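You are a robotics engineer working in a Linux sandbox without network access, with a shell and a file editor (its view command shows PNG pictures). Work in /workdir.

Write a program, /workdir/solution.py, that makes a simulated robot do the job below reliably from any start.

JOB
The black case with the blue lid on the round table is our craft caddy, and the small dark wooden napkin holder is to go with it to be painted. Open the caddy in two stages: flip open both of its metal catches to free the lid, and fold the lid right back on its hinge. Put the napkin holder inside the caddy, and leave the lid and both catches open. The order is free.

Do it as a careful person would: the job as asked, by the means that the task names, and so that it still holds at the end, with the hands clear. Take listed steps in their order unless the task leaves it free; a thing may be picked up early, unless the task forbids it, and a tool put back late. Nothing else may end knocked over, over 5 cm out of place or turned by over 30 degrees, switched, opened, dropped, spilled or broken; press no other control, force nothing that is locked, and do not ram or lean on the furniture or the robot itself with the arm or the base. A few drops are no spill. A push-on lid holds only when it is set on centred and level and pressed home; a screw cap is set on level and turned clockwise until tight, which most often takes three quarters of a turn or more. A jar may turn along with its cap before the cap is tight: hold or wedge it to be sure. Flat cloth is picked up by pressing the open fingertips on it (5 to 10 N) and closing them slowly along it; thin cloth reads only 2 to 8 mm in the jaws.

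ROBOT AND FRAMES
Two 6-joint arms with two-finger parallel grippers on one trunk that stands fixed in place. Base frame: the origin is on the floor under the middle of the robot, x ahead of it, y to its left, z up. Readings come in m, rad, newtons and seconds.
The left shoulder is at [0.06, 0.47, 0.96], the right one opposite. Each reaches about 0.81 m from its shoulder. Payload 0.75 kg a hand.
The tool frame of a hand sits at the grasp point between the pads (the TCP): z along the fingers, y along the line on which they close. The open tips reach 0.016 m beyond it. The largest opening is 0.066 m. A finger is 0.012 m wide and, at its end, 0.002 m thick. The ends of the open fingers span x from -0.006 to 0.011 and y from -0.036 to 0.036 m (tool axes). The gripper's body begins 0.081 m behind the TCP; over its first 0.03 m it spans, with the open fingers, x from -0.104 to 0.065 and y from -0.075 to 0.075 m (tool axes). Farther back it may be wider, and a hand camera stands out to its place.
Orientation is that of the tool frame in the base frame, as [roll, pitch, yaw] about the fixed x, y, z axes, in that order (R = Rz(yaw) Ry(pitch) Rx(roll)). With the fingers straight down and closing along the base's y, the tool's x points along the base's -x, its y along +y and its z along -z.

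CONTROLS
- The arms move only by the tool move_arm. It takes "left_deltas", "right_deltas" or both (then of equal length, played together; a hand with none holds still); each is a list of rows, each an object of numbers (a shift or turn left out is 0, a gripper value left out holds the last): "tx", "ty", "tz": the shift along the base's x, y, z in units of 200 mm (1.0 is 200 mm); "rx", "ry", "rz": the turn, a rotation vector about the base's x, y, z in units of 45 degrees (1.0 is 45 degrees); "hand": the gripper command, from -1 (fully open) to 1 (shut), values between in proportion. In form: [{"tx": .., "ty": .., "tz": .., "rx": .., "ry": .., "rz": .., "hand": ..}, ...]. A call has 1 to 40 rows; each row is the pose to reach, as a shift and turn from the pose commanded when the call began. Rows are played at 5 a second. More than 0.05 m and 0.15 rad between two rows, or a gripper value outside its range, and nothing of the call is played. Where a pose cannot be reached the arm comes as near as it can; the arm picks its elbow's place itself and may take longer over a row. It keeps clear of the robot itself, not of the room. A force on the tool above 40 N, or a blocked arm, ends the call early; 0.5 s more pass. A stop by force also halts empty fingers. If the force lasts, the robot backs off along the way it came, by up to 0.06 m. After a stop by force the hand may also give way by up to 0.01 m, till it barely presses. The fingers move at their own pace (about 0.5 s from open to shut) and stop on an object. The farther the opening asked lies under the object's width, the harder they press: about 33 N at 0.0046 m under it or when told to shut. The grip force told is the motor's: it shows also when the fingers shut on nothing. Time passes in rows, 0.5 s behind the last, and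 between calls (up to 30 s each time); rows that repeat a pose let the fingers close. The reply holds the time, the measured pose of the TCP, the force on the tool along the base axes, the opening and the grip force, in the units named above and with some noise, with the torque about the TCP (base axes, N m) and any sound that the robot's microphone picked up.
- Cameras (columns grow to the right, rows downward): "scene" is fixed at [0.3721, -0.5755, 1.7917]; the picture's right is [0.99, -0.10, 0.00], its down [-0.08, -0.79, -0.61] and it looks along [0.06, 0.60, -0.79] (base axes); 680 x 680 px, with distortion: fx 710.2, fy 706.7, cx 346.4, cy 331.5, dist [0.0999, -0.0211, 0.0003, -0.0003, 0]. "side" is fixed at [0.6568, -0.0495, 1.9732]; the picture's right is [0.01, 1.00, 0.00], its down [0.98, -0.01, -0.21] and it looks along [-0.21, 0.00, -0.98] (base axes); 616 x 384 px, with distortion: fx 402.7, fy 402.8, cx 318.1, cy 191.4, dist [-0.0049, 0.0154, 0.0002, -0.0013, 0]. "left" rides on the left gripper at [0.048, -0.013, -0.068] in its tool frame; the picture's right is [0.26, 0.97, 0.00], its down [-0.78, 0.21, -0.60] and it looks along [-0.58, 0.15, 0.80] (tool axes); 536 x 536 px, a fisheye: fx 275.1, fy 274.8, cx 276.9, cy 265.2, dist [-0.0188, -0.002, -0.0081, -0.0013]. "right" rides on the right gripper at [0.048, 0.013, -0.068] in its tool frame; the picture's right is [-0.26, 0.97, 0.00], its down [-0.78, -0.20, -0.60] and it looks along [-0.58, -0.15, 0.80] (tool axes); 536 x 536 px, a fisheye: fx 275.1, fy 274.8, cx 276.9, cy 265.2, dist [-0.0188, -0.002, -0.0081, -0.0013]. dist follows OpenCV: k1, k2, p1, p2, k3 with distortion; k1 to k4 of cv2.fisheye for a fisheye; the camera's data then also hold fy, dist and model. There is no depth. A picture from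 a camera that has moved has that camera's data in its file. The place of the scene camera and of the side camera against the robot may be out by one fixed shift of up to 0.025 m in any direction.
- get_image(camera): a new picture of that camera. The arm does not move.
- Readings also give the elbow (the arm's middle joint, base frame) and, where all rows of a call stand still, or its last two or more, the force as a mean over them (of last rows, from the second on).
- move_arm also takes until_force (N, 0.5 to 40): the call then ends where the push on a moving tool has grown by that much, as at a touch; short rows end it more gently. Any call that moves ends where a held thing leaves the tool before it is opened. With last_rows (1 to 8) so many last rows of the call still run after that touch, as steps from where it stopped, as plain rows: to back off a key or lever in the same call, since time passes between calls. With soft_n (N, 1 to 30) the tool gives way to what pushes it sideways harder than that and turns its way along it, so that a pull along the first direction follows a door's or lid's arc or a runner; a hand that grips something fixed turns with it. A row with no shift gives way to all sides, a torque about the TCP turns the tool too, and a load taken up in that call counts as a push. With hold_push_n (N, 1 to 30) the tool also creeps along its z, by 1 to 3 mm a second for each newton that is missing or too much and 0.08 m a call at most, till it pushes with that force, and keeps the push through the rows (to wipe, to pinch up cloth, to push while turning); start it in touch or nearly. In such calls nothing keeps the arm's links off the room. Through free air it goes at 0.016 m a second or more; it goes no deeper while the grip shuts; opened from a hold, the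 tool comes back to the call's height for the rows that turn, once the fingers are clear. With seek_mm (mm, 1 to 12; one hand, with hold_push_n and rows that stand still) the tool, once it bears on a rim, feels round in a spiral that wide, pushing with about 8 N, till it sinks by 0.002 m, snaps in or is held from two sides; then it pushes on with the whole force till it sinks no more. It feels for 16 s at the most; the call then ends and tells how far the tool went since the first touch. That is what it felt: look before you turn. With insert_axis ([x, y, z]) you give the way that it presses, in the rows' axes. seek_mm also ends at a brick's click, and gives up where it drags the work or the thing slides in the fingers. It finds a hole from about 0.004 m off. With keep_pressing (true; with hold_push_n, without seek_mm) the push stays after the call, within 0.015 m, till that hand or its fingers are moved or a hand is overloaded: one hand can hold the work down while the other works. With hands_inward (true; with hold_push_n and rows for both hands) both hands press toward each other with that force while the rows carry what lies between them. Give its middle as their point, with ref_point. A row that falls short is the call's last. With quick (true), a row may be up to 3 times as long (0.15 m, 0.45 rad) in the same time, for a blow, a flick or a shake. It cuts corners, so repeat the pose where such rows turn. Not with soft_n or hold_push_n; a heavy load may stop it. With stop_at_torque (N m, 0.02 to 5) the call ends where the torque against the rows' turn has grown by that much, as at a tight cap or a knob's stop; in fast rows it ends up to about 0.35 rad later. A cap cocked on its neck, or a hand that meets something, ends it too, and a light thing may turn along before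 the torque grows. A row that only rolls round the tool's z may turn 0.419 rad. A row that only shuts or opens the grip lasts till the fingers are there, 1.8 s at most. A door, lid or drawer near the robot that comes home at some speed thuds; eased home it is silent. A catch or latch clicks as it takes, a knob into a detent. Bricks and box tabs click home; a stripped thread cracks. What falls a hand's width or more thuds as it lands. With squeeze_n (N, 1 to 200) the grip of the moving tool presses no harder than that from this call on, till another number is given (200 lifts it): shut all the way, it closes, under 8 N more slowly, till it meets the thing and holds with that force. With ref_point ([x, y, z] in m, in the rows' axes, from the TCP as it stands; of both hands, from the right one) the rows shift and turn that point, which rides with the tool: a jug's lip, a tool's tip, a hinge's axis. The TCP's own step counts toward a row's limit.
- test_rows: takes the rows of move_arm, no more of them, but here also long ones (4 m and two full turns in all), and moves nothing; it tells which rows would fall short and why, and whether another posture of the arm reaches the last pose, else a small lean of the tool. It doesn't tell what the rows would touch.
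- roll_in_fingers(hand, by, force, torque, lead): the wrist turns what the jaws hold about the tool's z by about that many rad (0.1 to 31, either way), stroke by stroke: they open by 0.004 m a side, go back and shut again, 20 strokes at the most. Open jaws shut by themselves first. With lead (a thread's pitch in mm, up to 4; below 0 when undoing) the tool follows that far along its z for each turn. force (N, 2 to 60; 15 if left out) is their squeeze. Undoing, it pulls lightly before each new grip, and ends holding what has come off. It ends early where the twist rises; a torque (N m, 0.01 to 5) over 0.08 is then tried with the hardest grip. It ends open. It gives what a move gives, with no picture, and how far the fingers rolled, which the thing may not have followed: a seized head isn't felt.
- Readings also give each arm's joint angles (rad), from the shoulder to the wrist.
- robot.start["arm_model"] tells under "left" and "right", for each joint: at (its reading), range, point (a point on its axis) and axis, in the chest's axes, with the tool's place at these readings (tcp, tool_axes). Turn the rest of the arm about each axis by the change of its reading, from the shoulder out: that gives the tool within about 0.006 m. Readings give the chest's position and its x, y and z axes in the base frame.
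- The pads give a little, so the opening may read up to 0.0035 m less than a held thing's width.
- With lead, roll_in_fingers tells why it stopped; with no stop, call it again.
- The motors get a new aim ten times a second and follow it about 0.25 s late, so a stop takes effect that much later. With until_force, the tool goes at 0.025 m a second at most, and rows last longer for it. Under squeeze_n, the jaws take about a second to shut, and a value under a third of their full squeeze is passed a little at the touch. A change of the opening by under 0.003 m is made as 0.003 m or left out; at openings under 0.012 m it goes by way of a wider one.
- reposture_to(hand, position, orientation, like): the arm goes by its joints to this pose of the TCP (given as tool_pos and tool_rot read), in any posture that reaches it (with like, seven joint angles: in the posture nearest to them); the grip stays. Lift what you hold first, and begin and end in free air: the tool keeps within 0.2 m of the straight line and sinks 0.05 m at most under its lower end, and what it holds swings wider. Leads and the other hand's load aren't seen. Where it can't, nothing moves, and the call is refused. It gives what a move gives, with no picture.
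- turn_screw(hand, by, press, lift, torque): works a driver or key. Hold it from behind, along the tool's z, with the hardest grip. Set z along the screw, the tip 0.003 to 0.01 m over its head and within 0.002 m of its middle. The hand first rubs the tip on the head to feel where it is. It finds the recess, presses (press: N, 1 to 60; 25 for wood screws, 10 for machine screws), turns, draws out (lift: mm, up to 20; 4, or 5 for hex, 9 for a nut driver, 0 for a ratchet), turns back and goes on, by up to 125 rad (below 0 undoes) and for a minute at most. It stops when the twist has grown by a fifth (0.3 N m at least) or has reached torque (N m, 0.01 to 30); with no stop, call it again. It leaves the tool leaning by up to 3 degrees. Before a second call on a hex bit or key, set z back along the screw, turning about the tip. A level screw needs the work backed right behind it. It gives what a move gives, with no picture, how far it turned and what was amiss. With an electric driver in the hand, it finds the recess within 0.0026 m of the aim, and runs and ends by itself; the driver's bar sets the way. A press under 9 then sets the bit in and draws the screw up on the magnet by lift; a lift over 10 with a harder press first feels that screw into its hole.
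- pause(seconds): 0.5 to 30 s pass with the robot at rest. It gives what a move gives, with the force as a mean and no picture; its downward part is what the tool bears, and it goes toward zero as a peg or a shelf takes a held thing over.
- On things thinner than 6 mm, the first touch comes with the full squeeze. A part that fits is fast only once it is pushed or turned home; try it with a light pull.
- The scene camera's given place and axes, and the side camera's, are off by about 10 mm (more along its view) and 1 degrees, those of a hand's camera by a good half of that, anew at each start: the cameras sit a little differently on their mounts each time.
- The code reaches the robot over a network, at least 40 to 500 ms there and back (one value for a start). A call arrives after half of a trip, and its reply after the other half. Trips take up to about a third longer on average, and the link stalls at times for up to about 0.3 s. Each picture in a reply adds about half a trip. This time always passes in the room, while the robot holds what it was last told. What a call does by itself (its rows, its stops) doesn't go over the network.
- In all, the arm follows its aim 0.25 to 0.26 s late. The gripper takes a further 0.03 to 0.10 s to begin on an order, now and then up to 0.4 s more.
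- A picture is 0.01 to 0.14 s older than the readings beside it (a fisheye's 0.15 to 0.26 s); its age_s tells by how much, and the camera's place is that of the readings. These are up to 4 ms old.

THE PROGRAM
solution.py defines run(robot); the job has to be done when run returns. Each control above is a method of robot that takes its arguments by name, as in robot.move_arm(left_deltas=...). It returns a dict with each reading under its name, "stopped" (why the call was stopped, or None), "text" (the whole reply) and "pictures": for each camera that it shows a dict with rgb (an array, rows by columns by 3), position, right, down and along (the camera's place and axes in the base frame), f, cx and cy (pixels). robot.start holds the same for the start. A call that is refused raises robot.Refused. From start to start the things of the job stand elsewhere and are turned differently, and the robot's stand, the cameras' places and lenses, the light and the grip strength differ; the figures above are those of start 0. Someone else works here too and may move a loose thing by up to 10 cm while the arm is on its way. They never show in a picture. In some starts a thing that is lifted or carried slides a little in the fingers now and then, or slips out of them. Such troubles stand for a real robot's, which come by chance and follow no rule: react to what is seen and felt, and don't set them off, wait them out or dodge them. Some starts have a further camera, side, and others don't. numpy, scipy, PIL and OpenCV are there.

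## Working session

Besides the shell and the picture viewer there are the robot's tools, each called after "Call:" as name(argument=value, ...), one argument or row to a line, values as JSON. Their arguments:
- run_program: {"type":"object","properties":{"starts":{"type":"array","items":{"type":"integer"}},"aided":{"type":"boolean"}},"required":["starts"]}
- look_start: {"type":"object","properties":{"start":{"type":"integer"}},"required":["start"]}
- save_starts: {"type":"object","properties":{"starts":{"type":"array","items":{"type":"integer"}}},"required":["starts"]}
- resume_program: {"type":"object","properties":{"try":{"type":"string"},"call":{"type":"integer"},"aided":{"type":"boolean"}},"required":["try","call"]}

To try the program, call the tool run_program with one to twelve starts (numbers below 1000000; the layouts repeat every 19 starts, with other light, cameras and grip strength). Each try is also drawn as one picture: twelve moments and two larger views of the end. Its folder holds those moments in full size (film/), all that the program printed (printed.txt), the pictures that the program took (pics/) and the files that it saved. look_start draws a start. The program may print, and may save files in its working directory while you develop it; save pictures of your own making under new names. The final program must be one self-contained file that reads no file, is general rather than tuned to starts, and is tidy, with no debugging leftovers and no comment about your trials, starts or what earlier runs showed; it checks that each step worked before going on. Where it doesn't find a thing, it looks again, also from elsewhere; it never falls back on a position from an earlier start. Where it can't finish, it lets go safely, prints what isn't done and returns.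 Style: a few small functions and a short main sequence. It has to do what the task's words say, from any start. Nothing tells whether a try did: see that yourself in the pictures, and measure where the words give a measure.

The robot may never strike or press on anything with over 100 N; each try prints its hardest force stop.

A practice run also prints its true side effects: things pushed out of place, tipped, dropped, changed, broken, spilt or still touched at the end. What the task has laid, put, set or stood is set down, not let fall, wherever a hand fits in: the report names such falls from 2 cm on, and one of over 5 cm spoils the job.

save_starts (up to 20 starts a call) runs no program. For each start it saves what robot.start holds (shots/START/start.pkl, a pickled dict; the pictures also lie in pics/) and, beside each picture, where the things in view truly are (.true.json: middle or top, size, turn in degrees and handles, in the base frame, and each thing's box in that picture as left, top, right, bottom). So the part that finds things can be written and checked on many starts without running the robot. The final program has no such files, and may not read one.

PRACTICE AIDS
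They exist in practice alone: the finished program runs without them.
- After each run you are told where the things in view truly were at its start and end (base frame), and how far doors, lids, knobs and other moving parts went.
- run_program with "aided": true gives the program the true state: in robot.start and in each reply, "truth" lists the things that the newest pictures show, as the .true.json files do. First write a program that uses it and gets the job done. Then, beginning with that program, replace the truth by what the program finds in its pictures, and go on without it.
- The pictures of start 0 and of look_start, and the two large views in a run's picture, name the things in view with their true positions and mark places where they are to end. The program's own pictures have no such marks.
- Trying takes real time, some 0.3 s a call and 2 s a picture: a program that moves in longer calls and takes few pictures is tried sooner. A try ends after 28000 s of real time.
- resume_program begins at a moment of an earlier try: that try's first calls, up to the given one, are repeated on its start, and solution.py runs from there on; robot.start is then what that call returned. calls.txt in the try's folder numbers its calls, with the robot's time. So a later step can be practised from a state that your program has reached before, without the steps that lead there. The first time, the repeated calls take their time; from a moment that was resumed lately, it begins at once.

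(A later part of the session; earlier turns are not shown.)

View /tmp/m.png

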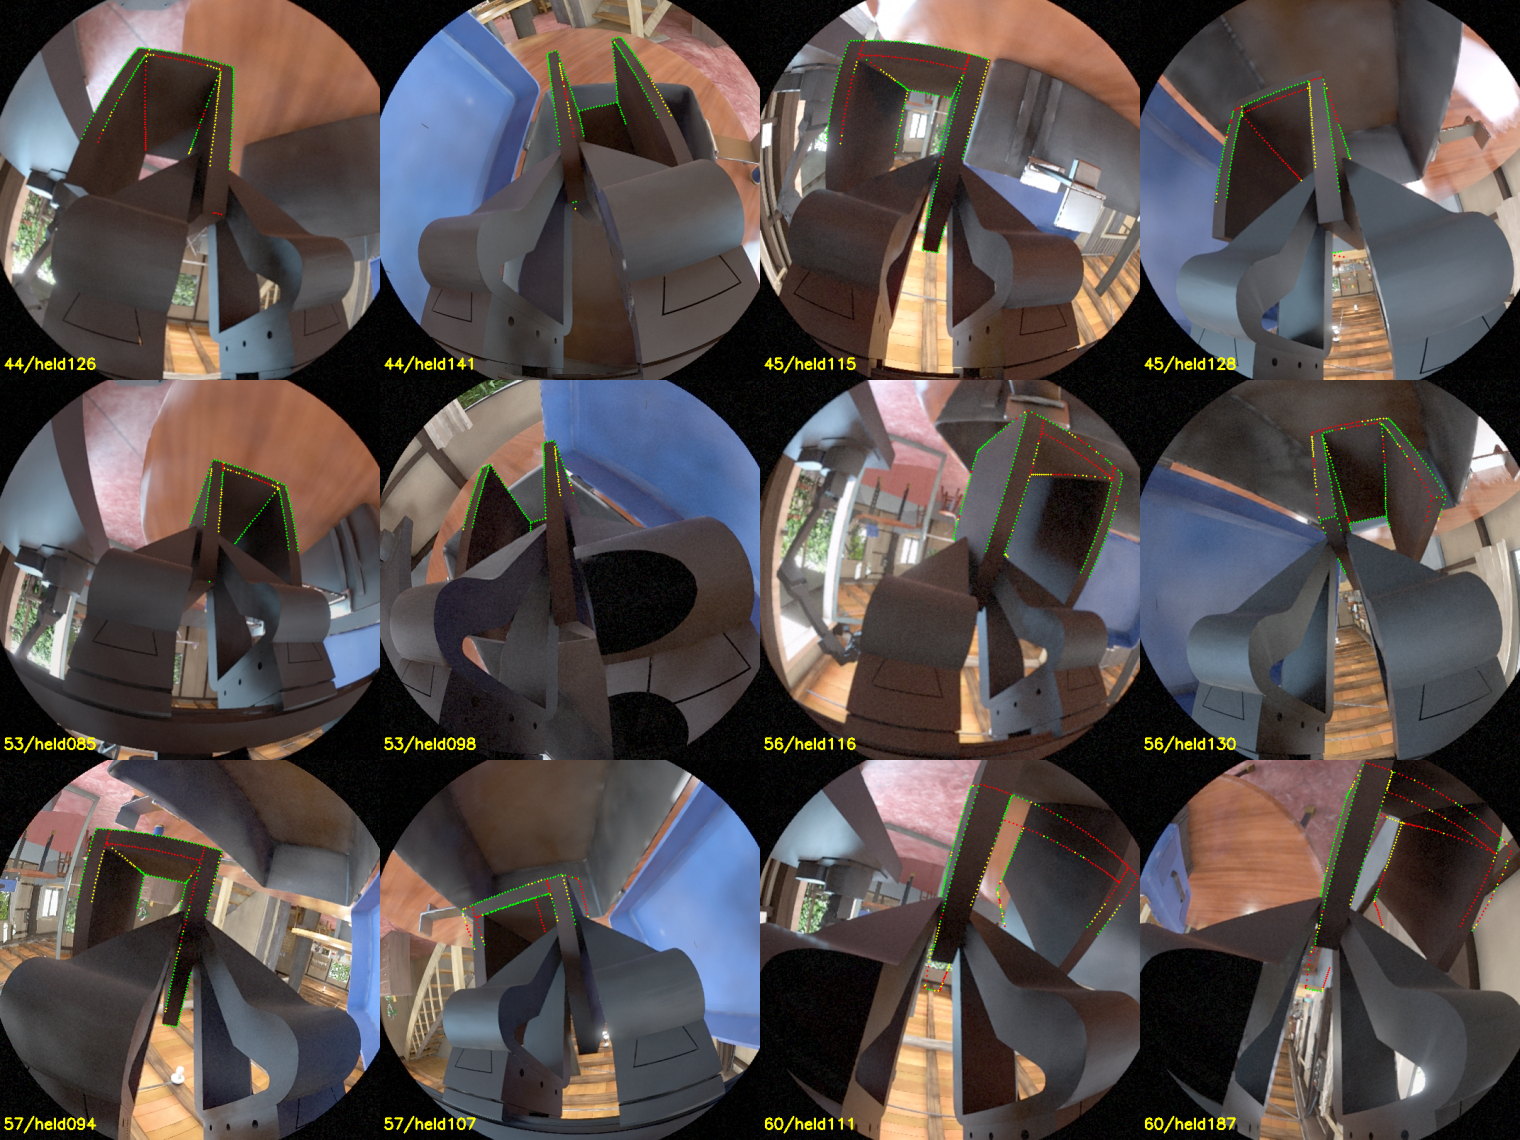

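```bash
cd /workdir && ls && ls src dev && wc -l src/*.py && cat src/1_geometry.py src/2_models.py
```

```text
dev
pics
runs
shots
solution.py
src
src_020
src_021
start0
summ.py
view
dev:
an4.py
ba.py
ba2.py
c1.py
ch.py
e1.py
e10.py
e2.py
e3.py
e4.py
e5.py
e6.py
e7.py
e8.py
e9.py
ed.py
g1.py
h1.py
h2.py
lay.py
lg.sh
lib0.py
lib1.py
mk.sh
mont.py
p1.py
p2.py
p3.py
p4.py
p5.py
p6.py
plot.py
py
q.pkl
q1.py
r1.py
r2.py
s1.py
s2.py
s3.py
t1.py
t2.py
trk0.py
v1.py
v2.py
v3.py
vis0.py
wrap.py
x1.py
x2.py

src:
1_geometry.py
2_models.py
3_planning.py
4_arm.py
5_job.py
   84 src/1_geometry.py
  259 src/2_models.py
  407 src/3_planning.py
  181 src/4_arm.py
  431 src/5_job.py
 1362 total
"""Open the craft caddy (both catches, then the lid) and stand the napkin holder in it.

Poses are 4x4 matrices, lengths metres, angles degrees. The caddy's frame has its origin on the
table under its middle, u along its length, v from the catches to the hinge and z up.
"""
import copy
from collections import namedtuple
from functools import partial
from itertools import product

import cv2
import numpy as np
from numpy.lib.stride_tricks import sliding_window_view
from numpy.linalg import inv, norm
from scipy.ndimage import gaussian_filter, label, map_coordinates
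from scipy.sparse.csgraph import dijkstra
from scipy.spatial import ConvexHull
from scipy.spatial.distance import cdist
from scipy.spatial.transform import Rotation

U, V, UP = np.eye(3)
TABLE, TABLE_MIDDLE, TABLE_RADIUS = 0.83, (0.95, -0.05), 0.68


class Setback(Exception):
    """A step did not go as it should."""


# ---------------------------------------------------------------- geometry

def shift(p):
    """Translation(s) by p."""
    p = np.asarray(p, float)
    T = np.tile(np.eye(4), p.shape[:-1] + (1, 1))
    T[..., :3, 3] = p
    return T


def spin(axis, degrees, point=(0, 0, 0)):
    """Rotation(s) about the unit axis through point."""
    a = np.radians(degrees)[..., None, None]
    K = np.zeros((4, 4))
    K[:3, :3] = np.cross(np.eye(3), axis)
    return shift(point) @ (np.eye(4) + np.sin(a) * K + (1 - np.cos(a)) * K @ K) @ shift(-np.asarray(point))


def pose(p, rotation):
    T = shift(p)
    T[..., :3, :3] = rotation.as_matrix()
    return T


def apply(T, points):
    return np.asarray(points) @ np.swapaxes(T[..., :3, :3], -1, -2) + (T[:3, 3] if T.ndim == 2 else T[..., None, :3, 3])


def rotvec(T):
    return Rotation.from_matrix(T[:3, :3]).as_rotvec()


def spread(*deviations):
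    return np.diag(np.square(deviations))


def apart(A, B):
    """Distance and angle between two poses."""
    return np.array([norm((A - B)[:3, 3]), np.degrees(norm(rotvec(A @ inv(B))))])


def grid(*axes):
    return np.array(list(product(*axes)), float)


def level(T):
    """The upright pose on the table that is nearest to T."""
    return shift([T[0, 3], T[1, 3], TABLE]) @ spin(UP, np.degrees(np.arctan2(T[1, 0], T[0, 0])))


def between(A, B, step, turn):
    """Poses after A up to B, at most step and turn (rad) apart."""
    d, w = (B - A)[:3, 3], rotvec(B @ inv(A))
    n = int(np.ceil(max(1, norm(d) / step, norm(w) / turn)))
    t = np.arange(1, n + 1)[:, None] / n
    return list(pose(A[:3, 3] + t * d, Rotation.from_rotvec(t * w) * Rotation.from_matrix(A[:3, :3])))


# ---------------------------------------------------------------- shapes

BACKGROUND, DARK, METAL, BLUE, IGNORED = range(5)


class Solid:
    """A convex body of one kind of surface. It is looked at from the origin."""

    def __init__(self, points, kind):
        hull = ConvexHull(points)
        self.points, self.kind, self.faces = points, kind, hull.equations
        self.planes = np.unique(hull.equations.round(7), axis=0)
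        self.edges = np.array([(i, j, *np.delete(hull.simplices[i], k)) for i, row in enumerate(hull.neighbors)
                               for k, j in enumerate(row) if i < j and norm(self.faces[i] - self.faces[j]) > 1e-6])

    def outline(self, gap, creases):
        """Points gap (rad) apart on the silhouette, and on the creases within it if wanted; and their outward normals."""
        one, other = (self.faces[self.edges[:, :2], 3] > 0).T
        edges = self.edges[one | other if creases else one ^ other]
        a, b = self.points[edges[:, 2]], self.points[edges[:, 3]]
        normals = np.cross(a, b)
        size = norm(normals, axis=1)
        normals *= (np.sign(-normals @ self.points.mean(0)) / size)[:, None]
        count = np.maximum(1, np.round(size / norm(a, axis=1) / norm(b, axis=1) / gap)).astype(int)
        i = np.repeat(np.arange(len(count)), count)
        t = (np.arange(len(i)) - (np.cumsum(count) - count)[i] + 0.5) / count[i]
        return a[i] + t[:, None] * (b - a)[i], normals[i]

    def depth(self, rays):
        slope = rays @ self.planes[:, :3].T + 1e-13
        t = -self.planes[:, 3] / slope
        near, far = np.where(slope < 0, t, 0).max(1), np.where(slope >= 0, t, np.inf).min(1)
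        return np.where(near < far, near, np.inf)


def placed(T, solids, kind=None):
    moved = [copy.copy(s) for s in solids]
    for s in moved:
        s.points, s.faces, s.planes = apply(T, s.points), s.faces @ inv(T), s.planes @ inv(T)
        s.kind = s.kind if kind is None else kind
    return moved


def rounded(a, b, z, r=0.0135):
    return np.array([(i * (a - r + r * np.cos(t)), j * (b - r + r * np.sin(t)), z)
                     for i, j, t in grid((-1, 1), (-1, 1), np.linspace(0, np.pi / 2, 4))])


HINGE, PIVOT = np.array([0, 0.106, 0.124]), np.array([0, -0.112, 0.104])
FREE, FREED = 10.0, 22.0
FLOOR, RIM, LID_TOP, HOOK_EDGE = 0.004, 0.123, 0.179, -0.0846
CATCHES, CATCH_OPEN, LID_OPEN = (-0.112, 0.112), 95.0, 105.0

BODY = [Solid(np.vstack([rounded(0.1933, 0.0971, 0), rounded(0.1995, 0.1037, RIM)]), DARK)] + [
    Solid(grid((u - 0.024, u + 0.024), (-0.111, -0.1), (0.092, 0.138)), IGNORED) for u in CATCHES]
LID = [Solid(np.vstack([rounded(0.2, 0.104, 0.124)] + [
           rounded(0.1836 + 0.0146 * np.cos(t), 0.0875 + 0.0146 * np.cos(t), 0.1645 + 0.0146 * np.sin(t))
           for t in np.linspace(0.1, np.pi / 2, 4)]), BLUE),
       Solid(grid((-0.034, 0.034), (-0.1102, -0.1), (0.127, 0.133)), BLUE),
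       Solid(grid((-0.068, 0.068), (-0.0103, 0.0103), (0.188, 0.1946)), METAL)] + [
    Solid(np.vstack([grid([s * 0.068], (-0.0103, 0.0103), (0.188, 0.1946)),
                     grid((s * 0.076, s * 0.084), (-0.0103, 0.0103), [LID_TOP])]), METAL) for s in (-1, 1)]
CATCH = [Solid(grid((-0.0163, 0.0163), (-0.116, -0.112), (0.102, 0.1844)), METAL),
         Solid(grid((-0.0163, 0.0163), (-0.116, HOOK_EDGE), (0.1814, 0.1844)), METAL),
         Solid(grid((-0.0103, 0.0103), (-0.131, -0.116), (0.17, 0.176)), METAL)]
HOLDER = [Solid(grid((-0.05, 0.05), y, z), DARK) for y, z in
          [((-0.025, -0.0185), (0, 0.075)), ((0.0185, 0.025), (0, 0.075)), ((-0.0185, 0.0185), (0, 0.006))]]
HOLDER_BOUNDS = (-0.05, -0.025, 0), (0.05, 0.025, 0.075)
HOLDER_POINTS = grid(*map(np.linspace, *HOLDER_BOUNDS, (5, 3, 4)))
FINGER = [Solid(np.vstack([grid((-0.0006, 0.0093), (0, 0.002), [0.0153]),
                           grid((-0.0175, 0.02), (0.0044, 0.022), [-0.035])]), DARK),
          Solid(grid((-0.024, 0.03), (0.004, 0.04), (-0.085, -0.031)), IGNORED)]


def lid_turn(angle):
    return spin(U, -np.asarray(angle, float), HINGE)


def catch_turn(u, angle):
    return shift(u * U) @ spin(U, float(angle), PIVOT)


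def caddy_shape(catches, lid):
    return BODY + placed(lid_turn(lid), LID) + [s for u, a in catches.items() for s in placed(catch_turn(u, a), CATCH)]


def finger_shape(width):
    one = placed(shift(width / 2 * V), FINGER)
    return one + placed(np.diag([1.0, -1, 1, 1]), one)


# ---------------------------------------------------------------- vision

class Picture:
    """A camera picture, the camera's pose, and solids (in the camera's frame) that hide part of the view."""

    def __init__(self, data):
        self.lens, self.cover = data, []
        self.pose = pose(data["position"], Rotation.from_matrix(np.column_stack([data[k] for k in ("right", "down", "along")])))
        rgb = np.asarray(data["rgb"], np.float32)
        self.channels = {"blue": rgb[..., 2] - rgb[..., 0], "dark": -60 * np.log(rgb.max(-1) + 12),
                         "tint": gaussian_filter(np.log(rgb + 12) @ [90, 0, 90j], 1)}

    def pixels(self, points):
        """Rows and columns of points given in the camera's frame."""
        lens, k = self.lens, self.lens["dist"]
        x, y, z = np.moveaxis(points, -1, 0)
        if lens["model"] == "fisheye":
            r = np.hypot(x, y) + 1e-12
            t = np.arctan2(r, z)
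            s = np.where(t < 1.07, t * np.polyval([*k[::-1], 1], t * t), 9) / r
            a, b = x * s, y * s
        else:
            x, y = x / z, y / z
            r = np.minimum(x * x + y * y, 1.5)
            s = 1 + r * (k[0] + r * (k[1] + r * k[4]))
            a, b = x * s + 2 * k[2] * x * y + k[3] * (r + 2 * x * x), y * s + k[2] * (r + 2 * y * y) + 2 * k[3] * x * y
        return [lens["fy"] * b + lens["cy"], lens["f"] * a + lens["cx"]]

    def sample(self, channel, points, blur=0):
        return map_coordinates(gaussian_filter(self.channels[channel], blur), self.pixels(points), order=1, cval=np.nan)

    def see(self, channel, points, blur=0):
        return self.sample(channel, apply(inv(self.pose), points), blur)

    def cast(self, solids, rays):
        """Which solid each ray meets first (-1: none), and its kind."""
        solids = solids + self.cover
        depths = np.array([s.depth(rays) for s in solids])
        first = np.where(np.isfinite(depths.min(0)), depths.argmin(0), -1)
        return first, np.array([s.kind for s in solids] + [BACKGROUND])[first]

    def edges(self, channel, solids, gap):
        """Visible edge points, normals one pixel long, and a function that turns steps across them into contrast.

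        For the tint, any step on any edge counts; else only steps of the right sign, on outlines."""
        f = self.lens["f"]
        lines = [s.outline(gap / f, channel == "tint") for s in solids]
        points, normals = (np.vstack(part) for part in zip(*lines))
        owner = np.repeat(np.arange(len(lines)), [len(line[0]) for line in lines])
        normals *= norm(points, axis=1)[:, None] / f
        first, kinds = self.cast(solids, np.vstack([points + k * normals for k in (-2.5, -0.3, 0.3, 3)]))
        deep, inner, outer, beyond = kinds.reshape(4, -1)
        keep = (first.reshape(4, -1)[1] == owner) & (deep == inner) & (outer == beyond) & np.isfinite(self.sample("blue", points))
        if channel == "tint":
            keep &= np.maximum(inner, outer) < IGNORED
            return points[keep], normals[keep], np.abs
        keep &= (inner != outer) & (np.maximum(inner, outer) == BLUE) | (inner == DARK) & (outer == BACKGROUND)
        return points[keep], normals[keep], partial(np.multiply, np.sign(inner - outer)[keep])

    def search(self, channel, shape, T, moves, width):
        """T after that one of the moves which lays the shape's edges on the most contrast."""
        to_camera = inv(self.pose)
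        points, normals, contrast = self.edges(channel, placed(to_camera @ T, shape), 10)
        inner, outer = (self.sample(channel, apply(to_camera @ moves @ self.pose, points + k * normals), width / 2)
                        for k in (-width, width))
        return moves[np.nan_to_num(np.clip(contrast(inner - outer), -40, 40)).sum(1).argmax()] @ T

    def offsets(self, channel, solids, reach):
        """Edge points, their normals, how many pixels off the picture has each edge, and whether it has one."""
        points, normals, contrast = self.edges(channel, solids, 4)
        across = self.sample(channel, points + np.multiply.outer(np.arange(-reach - 3, reach + 4), normals))
        step = np.nan_to_num(contrast(sliding_window_view(across, 7, 0) @ [0.2, 0.4, 0.4, 0, -0.4, -0.4, -0.2])).T
        peak = (np.minimum(step, 60 + 0.2 * step) * (1 - 0.5 * np.linspace(-1, 1, 2 * reach + 1)**2)).argmax(1)
        j = np.clip(peak, 1, 2 * reach - 1)
        a, b, c = (step[np.arange(len(j)), j + k] for k in (-1, 0, 1))
        return points, normals, j - reach + np.clip((a - c) / (2 * np.minimum(a + c - 2 * b, -1e-6)), -1, 1), (b > 14) & (peak == j)

    def fit(self, channel, shape, T, slack, centre=None, reaches=(20, 14, 9, 6, 4, 3)):
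        """Lay the shape's edges on the picture's. slack: covariance of its turn and shift, in the frame centre.

        Returns the pose, and the share of its visible edges that were found."""
        centre = T if centre is None else centre
        frame, prior, total = inv(centre) @ self.pose, inv(slack), np.zeros(6)
        for reach in reaches:
            points, normals, off, found = self.offsets(channel, placed(inv(self.pose) @ T, shape), reach)
            n = normals @ frame[:3, :3].T / (normals**2).sum(1)[:, None]
            J, off, x = np.hstack([np.cross(apply(frame, points), n), n])[found], off[found], np.zeros(6)
            for scale in np.maximum(0.7, 0.7 * reach * 0.6 ** np.arange(8)):
                weight = 0.2 / scale**2 / (1 + ((off - J @ x) / scale)**2)**2
                x = np.linalg.solve(J.T @ (weight[:, None] * J) + prior, J.T @ (weight * off) - prior @ total)
            total += x
            T = centre @ pose(x[3:], Rotation.from_rotvec(x[:3])) @ inv(centre) @ T
        return T, (np.abs(off - J @ x) < 1.3).sum() / (len(points) + 12)

    def likeliest(self, T, shapes, points):
        """Index of the shape that best tells which of the points (in T's frame) look blue."""
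        T = inv(self.pose) @ T
        rays = apply(T, points)
        blue = self.sample("blue", rays)
        kinds = np.array([self.cast(placed(T, shape), rays)[1] for shape in shapes])
        vote = np.nan_to_num(np.clip(blue / np.nanpercentile(np.r_[blue, [60]], 90) - 0.45, -0.3, 0.3))
        return ((kinds == BLUE) @ vote).argmax()


ON_TABLE = spread(1e-4, 1e-4, 0.2, 0.05, 0.05, 1e-4)
SEEN_FROM_HAND = spread(0.04, 0.04, 0.2, 0.03, 0.03, 0.01)


def slides(reach, step, turns=(0,), centre=(0, 0, 0)):
    """Moves over the table."""
    g = grid(*[np.arange(-reach, reach + 1e-6, step)] * 2, turns)
    return shift(g * [1, 1, 0]) @ spin(UP, g[:, 2], centre)


def find_caddy(picture):
    """Pose and match of the shut caddy, from the largest blue oblong at the height of its lid."""
    cells = grid(np.arange(0.1, 1.1, 0.008), np.arange(-0.7, 0.7, 0.008), [TABLE + 0.17]).reshape(125, -1, 3)
    blue = np.nan_to_num(np.clip(picture.see("blue", cells), 0, 40)).astype(np.float32)
    around = grid(range(-32, 33), range(-32, 33), [0]) * 0.008
    guesses = []
    for yaw in range(0, 180, 5):
        inside = (np.abs(apply(spin(UP, -yaw), around)) < (0.2, 0.104, 1)).all(1)
        score = cv2.filter2D(blue, -1, (inside / inside.sum()).reshape(65, 65), borderType=cv2.BORDER_CONSTANT)
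        guesses.append((score.max(), yaw, cells.reshape(-1, 3)[score.argmax()]))
    _, yaw, middle = max(guesses, key=lambda g: g[0])
    shape, fits = caddy_shape(dict.fromkeys(CATCHES, 0), 0), []
    for T in level(shift(middle)) @ spin(UP, [yaw, yaw + 180]):
        T = picture.search("blue", shape, T, slides(0.04, 0.008, (-8, -4, 0, 4, 8), middle), 6)
        fits.append(picture.fit("blue", shape, T, spread(0.02, 0.02, 0.1, 0.03, 0.03, 0.02)))
    return max(fits, key=lambda f: f[1])


def find_holder(picture, caddy, slack):
    """Pose and match of the likeliest napkin holder: a dark shape with brighter table round it."""
    spots = grid(np.arange(0.3, 0.9, 0.008), np.arange(-0.6, 0.62, 0.008), [TABLE])
    spots = spots[(np.abs(apply(inv(caddy), spots)) > (0.21, 0.115, 1)).any(1)]
    table = np.nanpercentile(picture.see("dark", spots), 35)
    spots = spots[picture.see("dark", spots + 0.02 * UP, 1) > table + 30]
    poses = (shift(spots)[:, None] @ spin(UP, np.arange(0, 180, 15))).reshape(-1, 4, 4)
    inner = grid(np.linspace(-0.042, 0.042, 4), (-0.02, 0.02), (0.008, 0.038, 0.066))
    outer = np.vstack([grid(np.linspace(-0.05, 0.05, 4), (-0.036, 0.036), (0, 0.08)), grid((-0.061, 0.061), (-0.02, 0.02), (0, 0.08))])
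    inside, outside = (np.clip(np.nan_to_num(picture.see("dark", apply(poses, p), 1) - table, nan=30), 15, 55) for p in (inner, outer))
    score = 2 * inside.mean(1) - outside.mean(1)
    fits = [(None, 0)]
    while len(fits) < 7 and len(score):
        T = poses[score.argmax()]
        T, match = picture.fit("dark", HOLDER, T, slack, reaches=(8, 6, 4, 3))
        fits.append((T, match * np.mean(picture.see("dark", apply(T, inner)) > table + 30)))
        others = norm(poses[:, :3, 3] - poses[score.argmax(), :3, 3], axis=1) > 0.012
        poses, score = poses[others], score[others]
    return max(fits, key=lambda f: f[1])


def find_nearby(picture, shape, T, slack, heights=(0,)):
    """Pose and match of a dark shape that is expected near T."""
    moves = shift(np.outer(heights, UP))[:, None] @ slides(0.028, 0.004, (-10, -5, 0, 5, 10), T[:3, 3])
    return picture.fit("dark", shape, picture.search("dark", shape, T, moves.reshape(-1, 4, 4), 6), slack, reaches=(12, 8, 6, 4, 3))


def find_clutter(picture):
    """Middles of small blue things, such as reels, that stand free on the table."""
    cells = grid(np.linspace(0.36, 0.8, 111), np.arange(-0.66, 0.5, 0.004), [TABLE + 0.02]).reshape(111, -1, 3)
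    labels, count = label(picture.see("blue", cells) > 40)
    blobs = [cells[labels == k + 1] for k in range(count)]
    return [blob.mean(0) for blob in blobs if 8 < len(blob) < 200
            and (picture.cast([], apply(inv(picture.pose), blob))[0] < 0).all()]
```

```bash
cd /workdir && cat src/3_planning.py
```

```text
# ---------------------------------------------------------------- kinematics and clearance

SHOULDER = {"left": np.array([0.06, 0.47, 0.96]), "right": np.array([0.06, -0.47, 0.96])}
OTHER = {"left": "right", "right": "left"}
UPPER_ARM, FOREARM, WRIST = 0.3058, 0.3, 0.2
PARKED = np.array([0, -19, 62, 0, 104, 0.0])
DOWN = spin(V, 180.0)
WIDE = 0.066
IMPOSSIBLE, HANDOVER = np.inf, 4
ROUND_THE_INSIDE = [(-1, 1, -1, -0.095), (-1, 1, 0.095, 1), (-1, -0.191, -1, 1), (0.191, 1, -1, 1)]

Plan = namedtuple("Plan", "cost side path")


def joints(side, T):
    """Joint angles that put the tool at T, and the distance from shoulder to wrist."""
    w = T[..., :3, 3] - WRIST * T[..., :3, 2] - SHOULDER[side]
    stretch = norm(w, axis=-1)
    d = np.clip(stretch, 0.05, UPPER_ARM + FOREARM - 1e-4)
    waist = np.degrees(np.arctan2(w[..., 1], w[..., 0]))
    lift = np.degrees(np.arccos(w[..., 2] / stretch) - np.arccos((UPPER_ARM**2 + d**2 - FOREARM**2) / (2 * UPPER_ARM * d)))
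    elbow = np.degrees(np.arccos((d**2 - UPPER_ARM**2 - FOREARM**2) / (2 * UPPER_ARM * FOREARM)))
    M = spin(V, -lift - elbow) @ spin(UP, -waist) @ T
    wrist = np.degrees([np.arctan2(M[..., 1, 2], M[..., 0, 2]), np.arccos(np.clip(M[..., 2, 2], -1, 1)),
                        np.arctan2(M[..., 2, 1], -M[..., 2, 0])])
    return np.stack([waist, lift, elbow, *wrist], -1), stretch


def links(side, q):
    """Poses of elbow and tool at the joint angles q."""
    q = np.moveaxis(q, -1, 0)
    elbow = shift(SHOULDER[side]) @ spin(UP, q[0]) @ spin(V, q[1]) @ shift(UPPER_ARM * UP) @ spin(V, q[2])
    return elbow, elbow @ shift(FOREARM * UP) @ spin(UP, q[3]) @ spin(V, q[4]) @ spin(UP, q[5]) @ shift(WRIST * UP)


def ridges(width, depths):
    """Points on the outer edges of the fingers, so far behind their ends."""
    return np.array([(x, s * (width / 2 + 0.002 + 0.4 * d), 0.0155 - d) for d in depths for s in (-1, 1)
                     for x in (-0.0006 - 0.33 * d, 0.0093 + 0.22 * d)])


def hand_points(width, free_depth):
    """Points that outline the hand, leaving out the fingers' last free_depth."""
    half = max(0.06, width / 2 + 0.042)
    return np.vstack([ridges(width, np.linspace(free_depth, 0.07, 4)),
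                      grid(np.linspace(-0.04, 0.035, 4), np.linspace(-half, half, 6), [-0.111, -0.091, -0.072]),
                      grid([-0.104, -0.075], [-0.023, 0.023], [-0.13, -0.105, -0.081]),
                      grid([0.065], [-0.03, 0, 0.03], [-0.085, -0.06])])


def distance(points, blocks):
    """Distance from points (..., n, 3) to the nearest of the blocks, each a pose and two corners."""
    nearest = np.inf
    for T, low, high in blocks:
        p = apply(inv(T), points)
        x, y, z = np.moveaxis(np.maximum(low - p, p - high), -1, 0)
        outside = np.sqrt(np.maximum(x, 0)**2 + np.maximum(y, 0)**2 + np.maximum(z, 0)**2)
        nearest = np.minimum(nearest, outside + np.minimum(np.maximum(np.maximum(x, y), z), 0))
    return nearest


def excess(x, easy, limit):
    """A cost that grows from 0 at easy to 1 at the limit of what is possible."""
    e = np.maximum((x - easy) / (limit - easy), 0)
    return np.where(e > 1, IMPOSSIBLE, e**2)


def strain(side, paths):
    """How near each path (..., poses, 4, 4) comes to the limits of the arm."""
    q, stretch = joints(side, paths)
    jump = np.abs(np.diff(q, axis=-2, prepend=q[..., :1, :])).max(-1)
    terms = [3 * excess(stretch, 0.53, 0.593), excess(stretch, 0.26, 0.19), excess(q[..., 1], 68, 79),
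             excess(q[..., 4], 35, 14), excess(q[..., 4], 105, 120), excess(jump, 50, 100),
             excess(np.abs(q[..., 3]), 120, 165), excess(np.abs(q[..., 5]), 120, 165)]
    return sum(t.max(-1) for t in terms)


def arm_gap(side, paths, blocks):
    """Clearance of forearm and wrist at each pose."""
    elbow, _ = links(side, joints(side, paths)[0])
    spine = [apply(elbow, np.outer(np.linspace(0, FOREARM, 7), UP)), apply(paths, np.outer([-0.17, -0.14], UP))]
    return distance(np.concatenate(spine, -2), blocks).min(-1) - 0.04


def room(side, paths, blocks, hand, margin=0.025):
    """Clearance at each pose, in margins; the nearer the fingertips, the less of it is needed."""
    wanted = np.clip(0.2 * np.abs(hand[:, 2] - 0.0155), 0.005, margin)
    return np.minimum((distance(apply(paths, hand), blocks) / wanted).min(-1), arm_gap(side, paths, blocks) / margin)


def costs(side, paths, blocks, width, preference=0.0):
    """The cost of each path; clearance is only worked out for paths within reach."""
    cost = strain(side, paths) + preference
    good = cost < IMPOSSIBLE
    if good.any():
        cost[good] += 3 * excess(room(side, paths[good], blocks, hand_points(width, 0.025)).min(-1), 1, 0.25)
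    return cost


def best(paths, blocks, width, preference, sides=tuple(SHOULDER)):
    found = {side: costs(side, paths, blocks, width, preference) for side in sides}
    return min((Plan(c.min(), side, paths[c.argmin()]) for side, c in found.items()), key=lambda p: p.cost)


def feasible(plan, what):
    if plan.cost == IMPOSSIBLE:
        raise Setback(f"{what} is out of reach")
    return plan


class Scene:
    """Where the things stand. For planning, caddy and lid may hold one value for each pose of a path."""

    def __init__(self):
        self.caddy = self.holder = None
        self.catches, self.lid, self.clutter = dict.fromkeys(CATCHES, 0.0), 0.0, []

    def but(self, **changes):
        other = copy.copy(self)
        vars(other).update(changes)
        return other

    def but_catch(self, u):
        return self.but(catches={k: a for k, a in self.catches.items() if k != u})

    def shape(self):
        return caddy_shape(self.catches, self.lid)

    def loose_blocks(self):
        holder = [] if self.holder is None else [(self.holder, *HOLDER_BOUNDS)]
        return holder + [(shift(p), (-0.02, -0.02, -0.02), (0.02, 0.02, 0.025)) for p in self.clutter]

    def blocks(self, height=0.04, hollow=False):
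        """What the arms keep clear of: the table up to that height, the trunk, the wall and the things."""
        blocks = self.loose_blocks() + [(np.eye(4), *corners) for corners in [
            ((-9, -9, -9), (9, 9, TABLE + (0.2 if self.caddy is None else height))),
            ((-9, -9, -9), (0.21, 9, 0.9)), ((0.2, 0.62, -9), (9, 9, 9))]]
        if self.caddy is not None:
            top = self.caddy @ lid_turn(self.lid)
            blocks += [(top, (-0.2, -0.102, 0.124), (0.2, 0.104, LID_TOP)), (top, (-0.08, -0.01, LID_TOP), (0.08, 0.01, 0.195))]
            blocks += [(self.caddy, (a, c, 0), (b, d, RIM)) for a, b, c, d in (ROUND_THE_INSIDE if hollow else [(-0.2, 0.2, -0.104, 0.106)])]
            blocks += [(self.caddy @ catch_turn(u, a), (-0.02, -0.13, 0.1), (0.02, HOOK_EDGE, 0.188)) for u, a in self.catches.items()]
        return blocks


def detours(side, T):
    """Joint angles near T that are drawn back, sideways or up."""
    q = joints(side, T)[0]
    home = (SHOULDER[side] - T[:3, 3]) * [1, 1, 0]
    home /= norm(home)
    ways = np.array([UP, home, -T[:3, 2], 0.7 * (home + UP), np.cross(UP, home), np.cross(home, UP)])
    moved = shift(np.vstack([0.07 * ways, 0.16 * ways])) @ T
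    drawn = [q + k * (PARKED - q) * [0, 1, 1, 0, wrist, 0] for k, wrist in ((0.5, 0), (1, 0), (1, 1))]
    return [*joints(side, moved[strain(side, np.stack([moved, [T] * len(moved)], 1)) < IMPOSSIBLE])[0], *drawn]


def route(side, start, goal, blocks, hand):
    """The shortest way by the joints from start to goal that keeps the hand's points well clear of the blocks."""
    def gap(poses):
        return np.minimum(distance(apply(poses, hand), blocks).min(-1), arm_gap(side, poses, blocks))

    ends = np.array([start, goal])
    for extra in ([], detours(side, start) + detours(side, goal)):
        nodes = np.array([*joints(side, ends)[0], *extra])
        i, j = np.triu_indices(len(nodes), 1)
        legs = links(side, np.linspace(nodes[i], nodes[j], 13, axis=1))[1]
        from_ends = norm(legs[..., None, :3, 3] - ends[:, :3, 3], axis=-1)
        lack = np.maximum(np.minimum(0.06, (gap(ends) + 0.3 * from_ends).min(-1)) - gap(legs), 0)
        if lack.max() < 0.003:
            break
    length = 0.02 + norm(np.diff(legs[..., :3, 3], axis=1), axis=-1).sum(1) + 0.001 * np.abs(nodes[i] - nodes[j]).max(1)
    graph = np.zeros((len(nodes), len(nodes)))
    graph[i, j] = length * (1 + 30 * lack.mean(1)) + 1500 * lack.max(1)**2
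    before = dijkstra(graph, directed=False, indices=1, return_predecessors=True)[1]
    chain = [0]
    while chain[-1] != 1:
        chain.append(before[chain[-1]])
    return links(side, np.vstack([np.linspace(nodes[a], nodes[b], 11)[1:] for a, b in zip(chain, chain[1:])]))[1]


# ---------------------------------------------------------------- the manoeuvres, in the caddy's frame

TIP = np.array([0.0045, 0, 0.0155])
CLOSED_TIP = ridges(0, np.linspace(0, 0.03, 31))


def release_path(u, skew, lean, roll):
    """Above the catch, then shut fingertips on the lid right behind its hook, the outer one tilted up."""
    R = spin(UP, skew) @ spin(U, -11.0) @ spin(V, lean) @ DOWN @ spin(UP, roll)
    points = apply(R, CLOSED_TIP)
    low = points[:, 2].min()
    beside_hook = points[points[:, 2] < low + 0.005]
    x, y, _ = beside_hook[beside_hook[:, 1].argmin()]
    on_lid = shift([u - x - 0.01 * np.sin(np.radians(skew)), HOOK_EDGE + 0.0045 - y, LID_TOP - low]) @ R
    return shift([(0, -0.03, 0.025) - 0.06 * R[:3, 2], (0, 0, 0.011), (0, 0, 0)]) @ on_lid


def fold_path(u, lean, outward, roll):
    """Two strokes: against the hook to open it half way, then down the inside of its plate."""
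    R = spin(U, outward) @ spin(V, lean) @ DOWN @ spin(UP, roll)
    corners = apply(R, CLOSED_TIP[:4])
    tip = corners.mean(0) * [1, 1, 0] + corners.min(0) * UP
    way = [(-0.091, 0.197), (-0.091, 0.183), (-0.112, 0.175), (-0.135, 0.172), (-0.155, 0.162), (-0.15, 0.195),
           (-0.122, 0.195), (-0.124, 0.175), (-0.126, 0.16), (-0.145, 0.143), (-0.16, 0.122), (-0.164, 0.088), (-0.155, 0.17)]
    way = np.array([(u, v, z) for v, z in way]) - tip
    above = way[0] + (0, -0.035, 0.01) - 0.06 * R[:3, 2]
    return shift([above, *way, above]) @ R


LIP_ANGLES = np.array([0, 0, 0, 0, 8, 18, 30, 42, 54, 66, 78, 86.0])


def lip_path(u, yaw, swing, pitch, roll):
    """Shut fingertips under the lid's lip, pressed lightly into its corner while the lid swings up."""
    t = np.minimum(LIP_ANGLES / 70, 1)
    R = spin(UP, yaw + t * swing) @ spin(U, 90 - pitch - 8 * t) @ DOWN @ spin(UP, roll + 90)
    lid = lid_turn(LIP_ANGLES)
    points = apply(inv(lid) @ R, CLOSED_TIP) - inv(lid)[:, None, :3, 3]
    front = points[..., 1].max(1)
    top = np.where(points[..., 1] > front[:, None] - 0.006, points[..., 2], -1).max(1)
    inward = np.interp(LIP_ANGLES, [0, 42, 54, 78], [0.002, 0.008, 0.014, 0.035])
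    where = np.column_stack([u - points[:, :4, 0].mean(1), -0.104 + inward - front, 0.127 - top])
    where[:3] += [(0, -0.05, 0.04), (0, -0.022, -0.012), (0, 0, -0.012)]
    R[:, :3, 3] = apply(lid, where[:, None])[:, 0]
    return R


def handle_grip(u, lean, rock, roll, back):
    """Fingers across the carrying handle, or so far back from there."""
    return (shift([u, 0, 0.1913]) @ spin(U, rock) @ spin(V, lean) @ DOWN @ spin(UP, roll)
            @ shift(np.multiply.outer(0.011 - back, UP) - TIP))


HANDLE_ANGLES = np.array([0, 0, 0, 10, 25, 40, 55, 70, 86, 96, LID_OPEN, LID_OPEN])


def handle_path(u, lean, lean_end, lead, roll):
    """The lid swung by its handle to past its balance; from there on the hand only draws back."""
    rock = np.interp(HANDLE_ANGLES, [0, 40, 86, LID_OPEN], [-lead, 0, 0, 22])
    back = np.array([0.085, 0.04, 0, 0, 0, 0, 0, 0, 0, 0.006, 0.014, 0.05])
    return lid_turn(HANDLE_ANGLES) @ handle_grip(u, np.interp(HANDLE_ANGLES, [0, 86], [lean, lean_end]), rock, roll, back)


def push_path(angles, u, lean, outward, roll):
    """Shut fingertips against the inside of the lid's front edge while it stands at those angles."""
    tips = apply(lid_turn(angles), [(u, -0.08, 0.115)])[:, 0]
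    tips[[0, -1], 2] += 0.05
    return shift(tips) @ spin(U, outward) @ spin(V, lean) @ DOWN @ spin(UP, roll) @ shift(-TIP)


def plan_release(scene, u):
    options = grid(range(-30, 31, 10), range(-32, 33, 8), (0, 180))
    paths = scene.caddy @ np.array([release_path(u, *o) for o in options])
    camera_under = np.maximum(-paths[:, 0, 2, 0], 0)
    return best(paths, scene.but_catch(u).blocks(), 0.02, ((options[:, :2] / (20, 35))**2).sum(1) + 3 * camera_under)


def plan_fold(scene, u):
    options = grid(range(-54, 55, 6), (-6, 0, 8, 16, 24), (0, 90, 180, 270))
    paths = scene.caddy @ np.array([fold_path(u, *o) for o in options])
    return best(paths, scene.but_catch(u).blocks(), 0, ((options[:, :2] / (50, 30))**2).sum(1) + options[:, 2] % 180 / 180)


def plan_lip(scene, sides):
    options = grid((-0.014, 0, 0.014), range(-40, 41, 10), (-30, 0, 30), (8, 16), (0, 90, 180, 270))
    paths = scene.caddy @ np.array([lip_path(*o) for o in options])
    blocks = scene.but(lid=np.where(LIP_ANGLES > 50, LID_OPEN, LIP_ANGLES)).blocks()
    return best(paths, blocks, 0, ((options[:, :4] / (0.02, 35, 50, 14))**2).sum(1), sides)


def plan_handle(scene, sides):
    options = grid((-0.035, 0, 0.035), range(-48, 49, 8), range(-48, 49, 8), (0, 12), (0, 180))
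    u, lean, lean_end, lead = options[:, :4].T
    sensible = (np.abs(lean - lean_end) <= 24) & (u * lean >= 0)
    preference = (u / 0.06)**2 + (lean / 60)**2 + ((lean - lean_end) / 40)**2 + (lead / 25)**2
    paths = scene.caddy @ np.array([handle_path(*o) for o in options[sensible]])
    return best(paths, scene.but(lid=HANDLE_ANGLES).blocks(), 0.03, preference[sensible], sides)


def plan_push(scene, sides):
    angles = np.array([scene.lid - 15, scene.lid - 15, scene.lid, 80, 90, 100, 100])
    options = grid((-0.14, -0.06, 0, 0.06, 0.14), range(-60, 61, 15), range(-30, 91, 15), (0, 90, 180, 270))
    paths = scene.caddy @ np.array([push_path(angles, *o) for o in options])
    blocks = scene.but(lid=np.maximum(angles + 4, scene.lid)).blocks()
    return best(paths, blocks, 0, ((options[:, :3] / (0.2, 60, 90))**2).sum(1), sides)


def plan_slide(scene, target):
    """Down on the handle, across to where the caddy is to stand, and up again."""
    options = grid((-0.04, 0, 0.04), range(-48, 49, 8), range(-24, 25, 8), (0, 180))
    grips = np.array([handle_grip(*o, np.array([0.085, 0.04, 0, 0, 0.06])) for o in options])
    stands = np.array([scene.caddy] * 3 + [target] * 2)
    return best(stands @ grips, scene.but(caddy=stands).blocks(), 0.03, ((options[:, :3] / (0.06, 60, 20))**2).sum(1))


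def crowding(scene, target):
    """The cost of the caddy coming near the table's edge, the robot's trunk or other things on its way to the target."""
    way = np.array(between(scene.caddy, target, 0.03, 0.1))
    swept = apply(way, grid(np.linspace(-0.197, 0.197, 21), np.linspace(-0.1, 0.1, 11), [0.02])).reshape(-1, 3)
    return (excess(TABLE_RADIUS - norm(target[:2, 3] - TABLE_MIDDLE), 0.14, 0.08) + excess(swept[:, 0].min(), 0.27, 0.22)
            + 3 * excess(np.min(distance(swept, scene.loose_blocks())), 0.07, 0.015))


def plan_view(side, eye, point, blocks):
    """A pose from which the hand camera looks down on the point."""
    options = grid((0.24, 0.32, 0.42), range(0, 360, 20), (10, 25, 40, 55), range(-90, 91, 45))
    far, around, tilt, roll = options.T
    cameras = (shift(point) @ spin(UP, around) @ spin(V, tilt) @ shift(np.outer(far, UP)) @ DOWN
               @ spin(UP, roll + 90) @ spin(U, -12.0))
    return best((cameras @ eye)[:, None], blocks, WIDE, (far / 0.3)**2 + (tilt / 45)**2, [side])


# ---------------------------------------------------------------- the napkin holder's way, in its own frame

GRIPS = grid(range(-75, 76, 15), (-1, 1), (0, 180))
AJAR = 0.04


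def plate_grips(back=0.0, lean=1.0):
    """Fingers on one plate of the holder, leaning along it; or so far back, and with that share of the lean."""
    where = np.column_stack([-0.028 * np.clip(GRIPS[:, 0] / 30, -1, 1), 0.0218 * GRIPS[:, 1], np.full(len(GRIPS), 0.058)])
    return shift(where) @ spin(V, -lean * GRIPS[:, 0]) @ DOWN @ spin(UP, GRIPS[:, 2]) @ shift(-back * UP)


def pick_paths(holder):
    """For each grip: a look from above, in front of the plate, on it, and lifted."""
    ways = [plate_grips(0.095, 0.5), plate_grips(0.055), plate_grips(), shift(0.015 * UP) @ plate_grips()]
    return holder @ np.stack(ways, 1)


def place_paths(caddy, grip):
    """Ways down to the caddy's floor for a holder gripped so, and how near a wall each leaves it."""
    spots = grid(np.linspace(-0.125, 0.125, 11), (-0.04, -0.02, 0, 0.02, 0.04), [FLOOR], range(0, 360, 15))
    stands = shift(spots[:, :3]) @ spin(UP, spots[:, 3])
    gap = ((0.19, 0.094) - np.abs(apply(stands, grid((-0.05, 0.05), (-0.025, 0.025), [0])))[..., :2]).min((1, 2))
    roomy = gap > 0.02
    return caddy @ shift(np.outer((0.15, 0.075, 0), UP)) @ stands[roomy, None] @ grip, excess(gap[roomy], 0.045, 0.02)


def plan_place(scene, side, grip):
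    paths, preference = place_paths(scene.caddy, grip)
    return best(paths, scene.blocks(0, hollow=True), 0.03, preference, [side])


def pair_costs():
    """How near two hands come to each other, for each pair of grips."""
    hands = apply(plate_grips(), hand_points(0.03, 0))
    gaps = np.array([[cdist(a, b).min() for b in hands] for a in hands])
    return np.where(np.abs(GRIPS[:, :1] - GRIPS[:, 0]) < 85, IMPOSSIBLE, 3 * excess(gaps, 0.055, 0.03))


PAIR_COSTS = pair_costs()


def meeting_places(caddy, blocks):
    """Poses of the holder in the air where it may change hands, and how little each is liked."""
    spots = grid((0.36, 0.42, 0.48, 0.54), np.arange(-0.16, 0.25, 0.08), TABLE + np.array([0.06, 0.17, 0.26]), range(0, 360, 30))
    stands = shift(spots[:, :3]) @ spin(UP, spots[:, 3])
    clear = distance(apply(stands, HOLDER_POINTS), blocks).min(1) > 0.035
    return stands[clear], (4 * (spots[:, 2] - TABLE) + (norm(spots[:, :2] - caddy[:2, 3], axis=1) / 0.2)**2)[clear]


def meeting_costs(side, stands, blocks, wanted):
    """The cost of each wanted grip at each meeting place."""
    cost = np.full((len(GRIPS), len(stands)), IMPOSSIBLE)
    ways = np.stack([plate_grips(0.07), plate_grips()], 1)
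    for i in np.flatnonzero(wanted):
        cost[i] = costs(side, stands[:, None] @ ways[i], blocks, AJAR)
    return cost


def plan_delivery(scene, side, wanted):
    """For each wanted grip of that hand: the cost of getting the holder into the open caddy,
    and the other hand's grip and the meeting place if it has to change hands."""
    scene = scene.but(lid=LID_OPEN, holder=None)

    def placing(hand, which):
        return np.array([plan_place(scene, hand, g).cost if w else IMPOSSIBLE for g, w in zip(plate_grips(), which)])

    plans = [(cost, None, None) for cost in placing(side, wanted)]
    if min(p[0] for p in plans) > HANDOVER:
        taking, blocks = placing(OTHER[side], PAIR_COSTS[wanted].min(0) < IMPOSSIBLE), scene.blocks(0)
        stands, dislike = meeting_places(scene.caddy, blocks)
        give = meeting_costs(side, stands, blocks, wanted) + dislike + HANDOVER
        take = meeting_costs(OTHER[side], stands, blocks, taking < IMPOSSIBLE) + taking[:, None]
        for i in np.flatnonzero(wanted):
            total = give[i] + take + PAIR_COSTS[i, :, None]
            j, k = np.unravel_index(total.argmin(), total.shape)
            plans[i] = min(plans[i], (total[j, k], j, stands[k]), key=lambda p: p[0])
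    return plans


def pick_costs(scene, side):
    return costs(side, pick_paths(scene.holder), scene.but(holder=None).blocks(0), AJAR, (GRIPS[:, 0] / 70)**2)


def plan_pick(scene, sides):
    """The cost, hand and grip that serve best for the holder's whole way."""
    plans = [(IMPOSSIBLE, None, None)]
    for side in sides:
        cost = pick_costs(scene, side)
        if cost.min() < IMPOSSIBLE:
            cost += [p[0] for p in plan_delivery(scene, side, cost < IMPOSSIBLE)]
            plans.append((cost.min(), side, cost.argmin()))
    return min(plans, key=lambda p: p[0])
```

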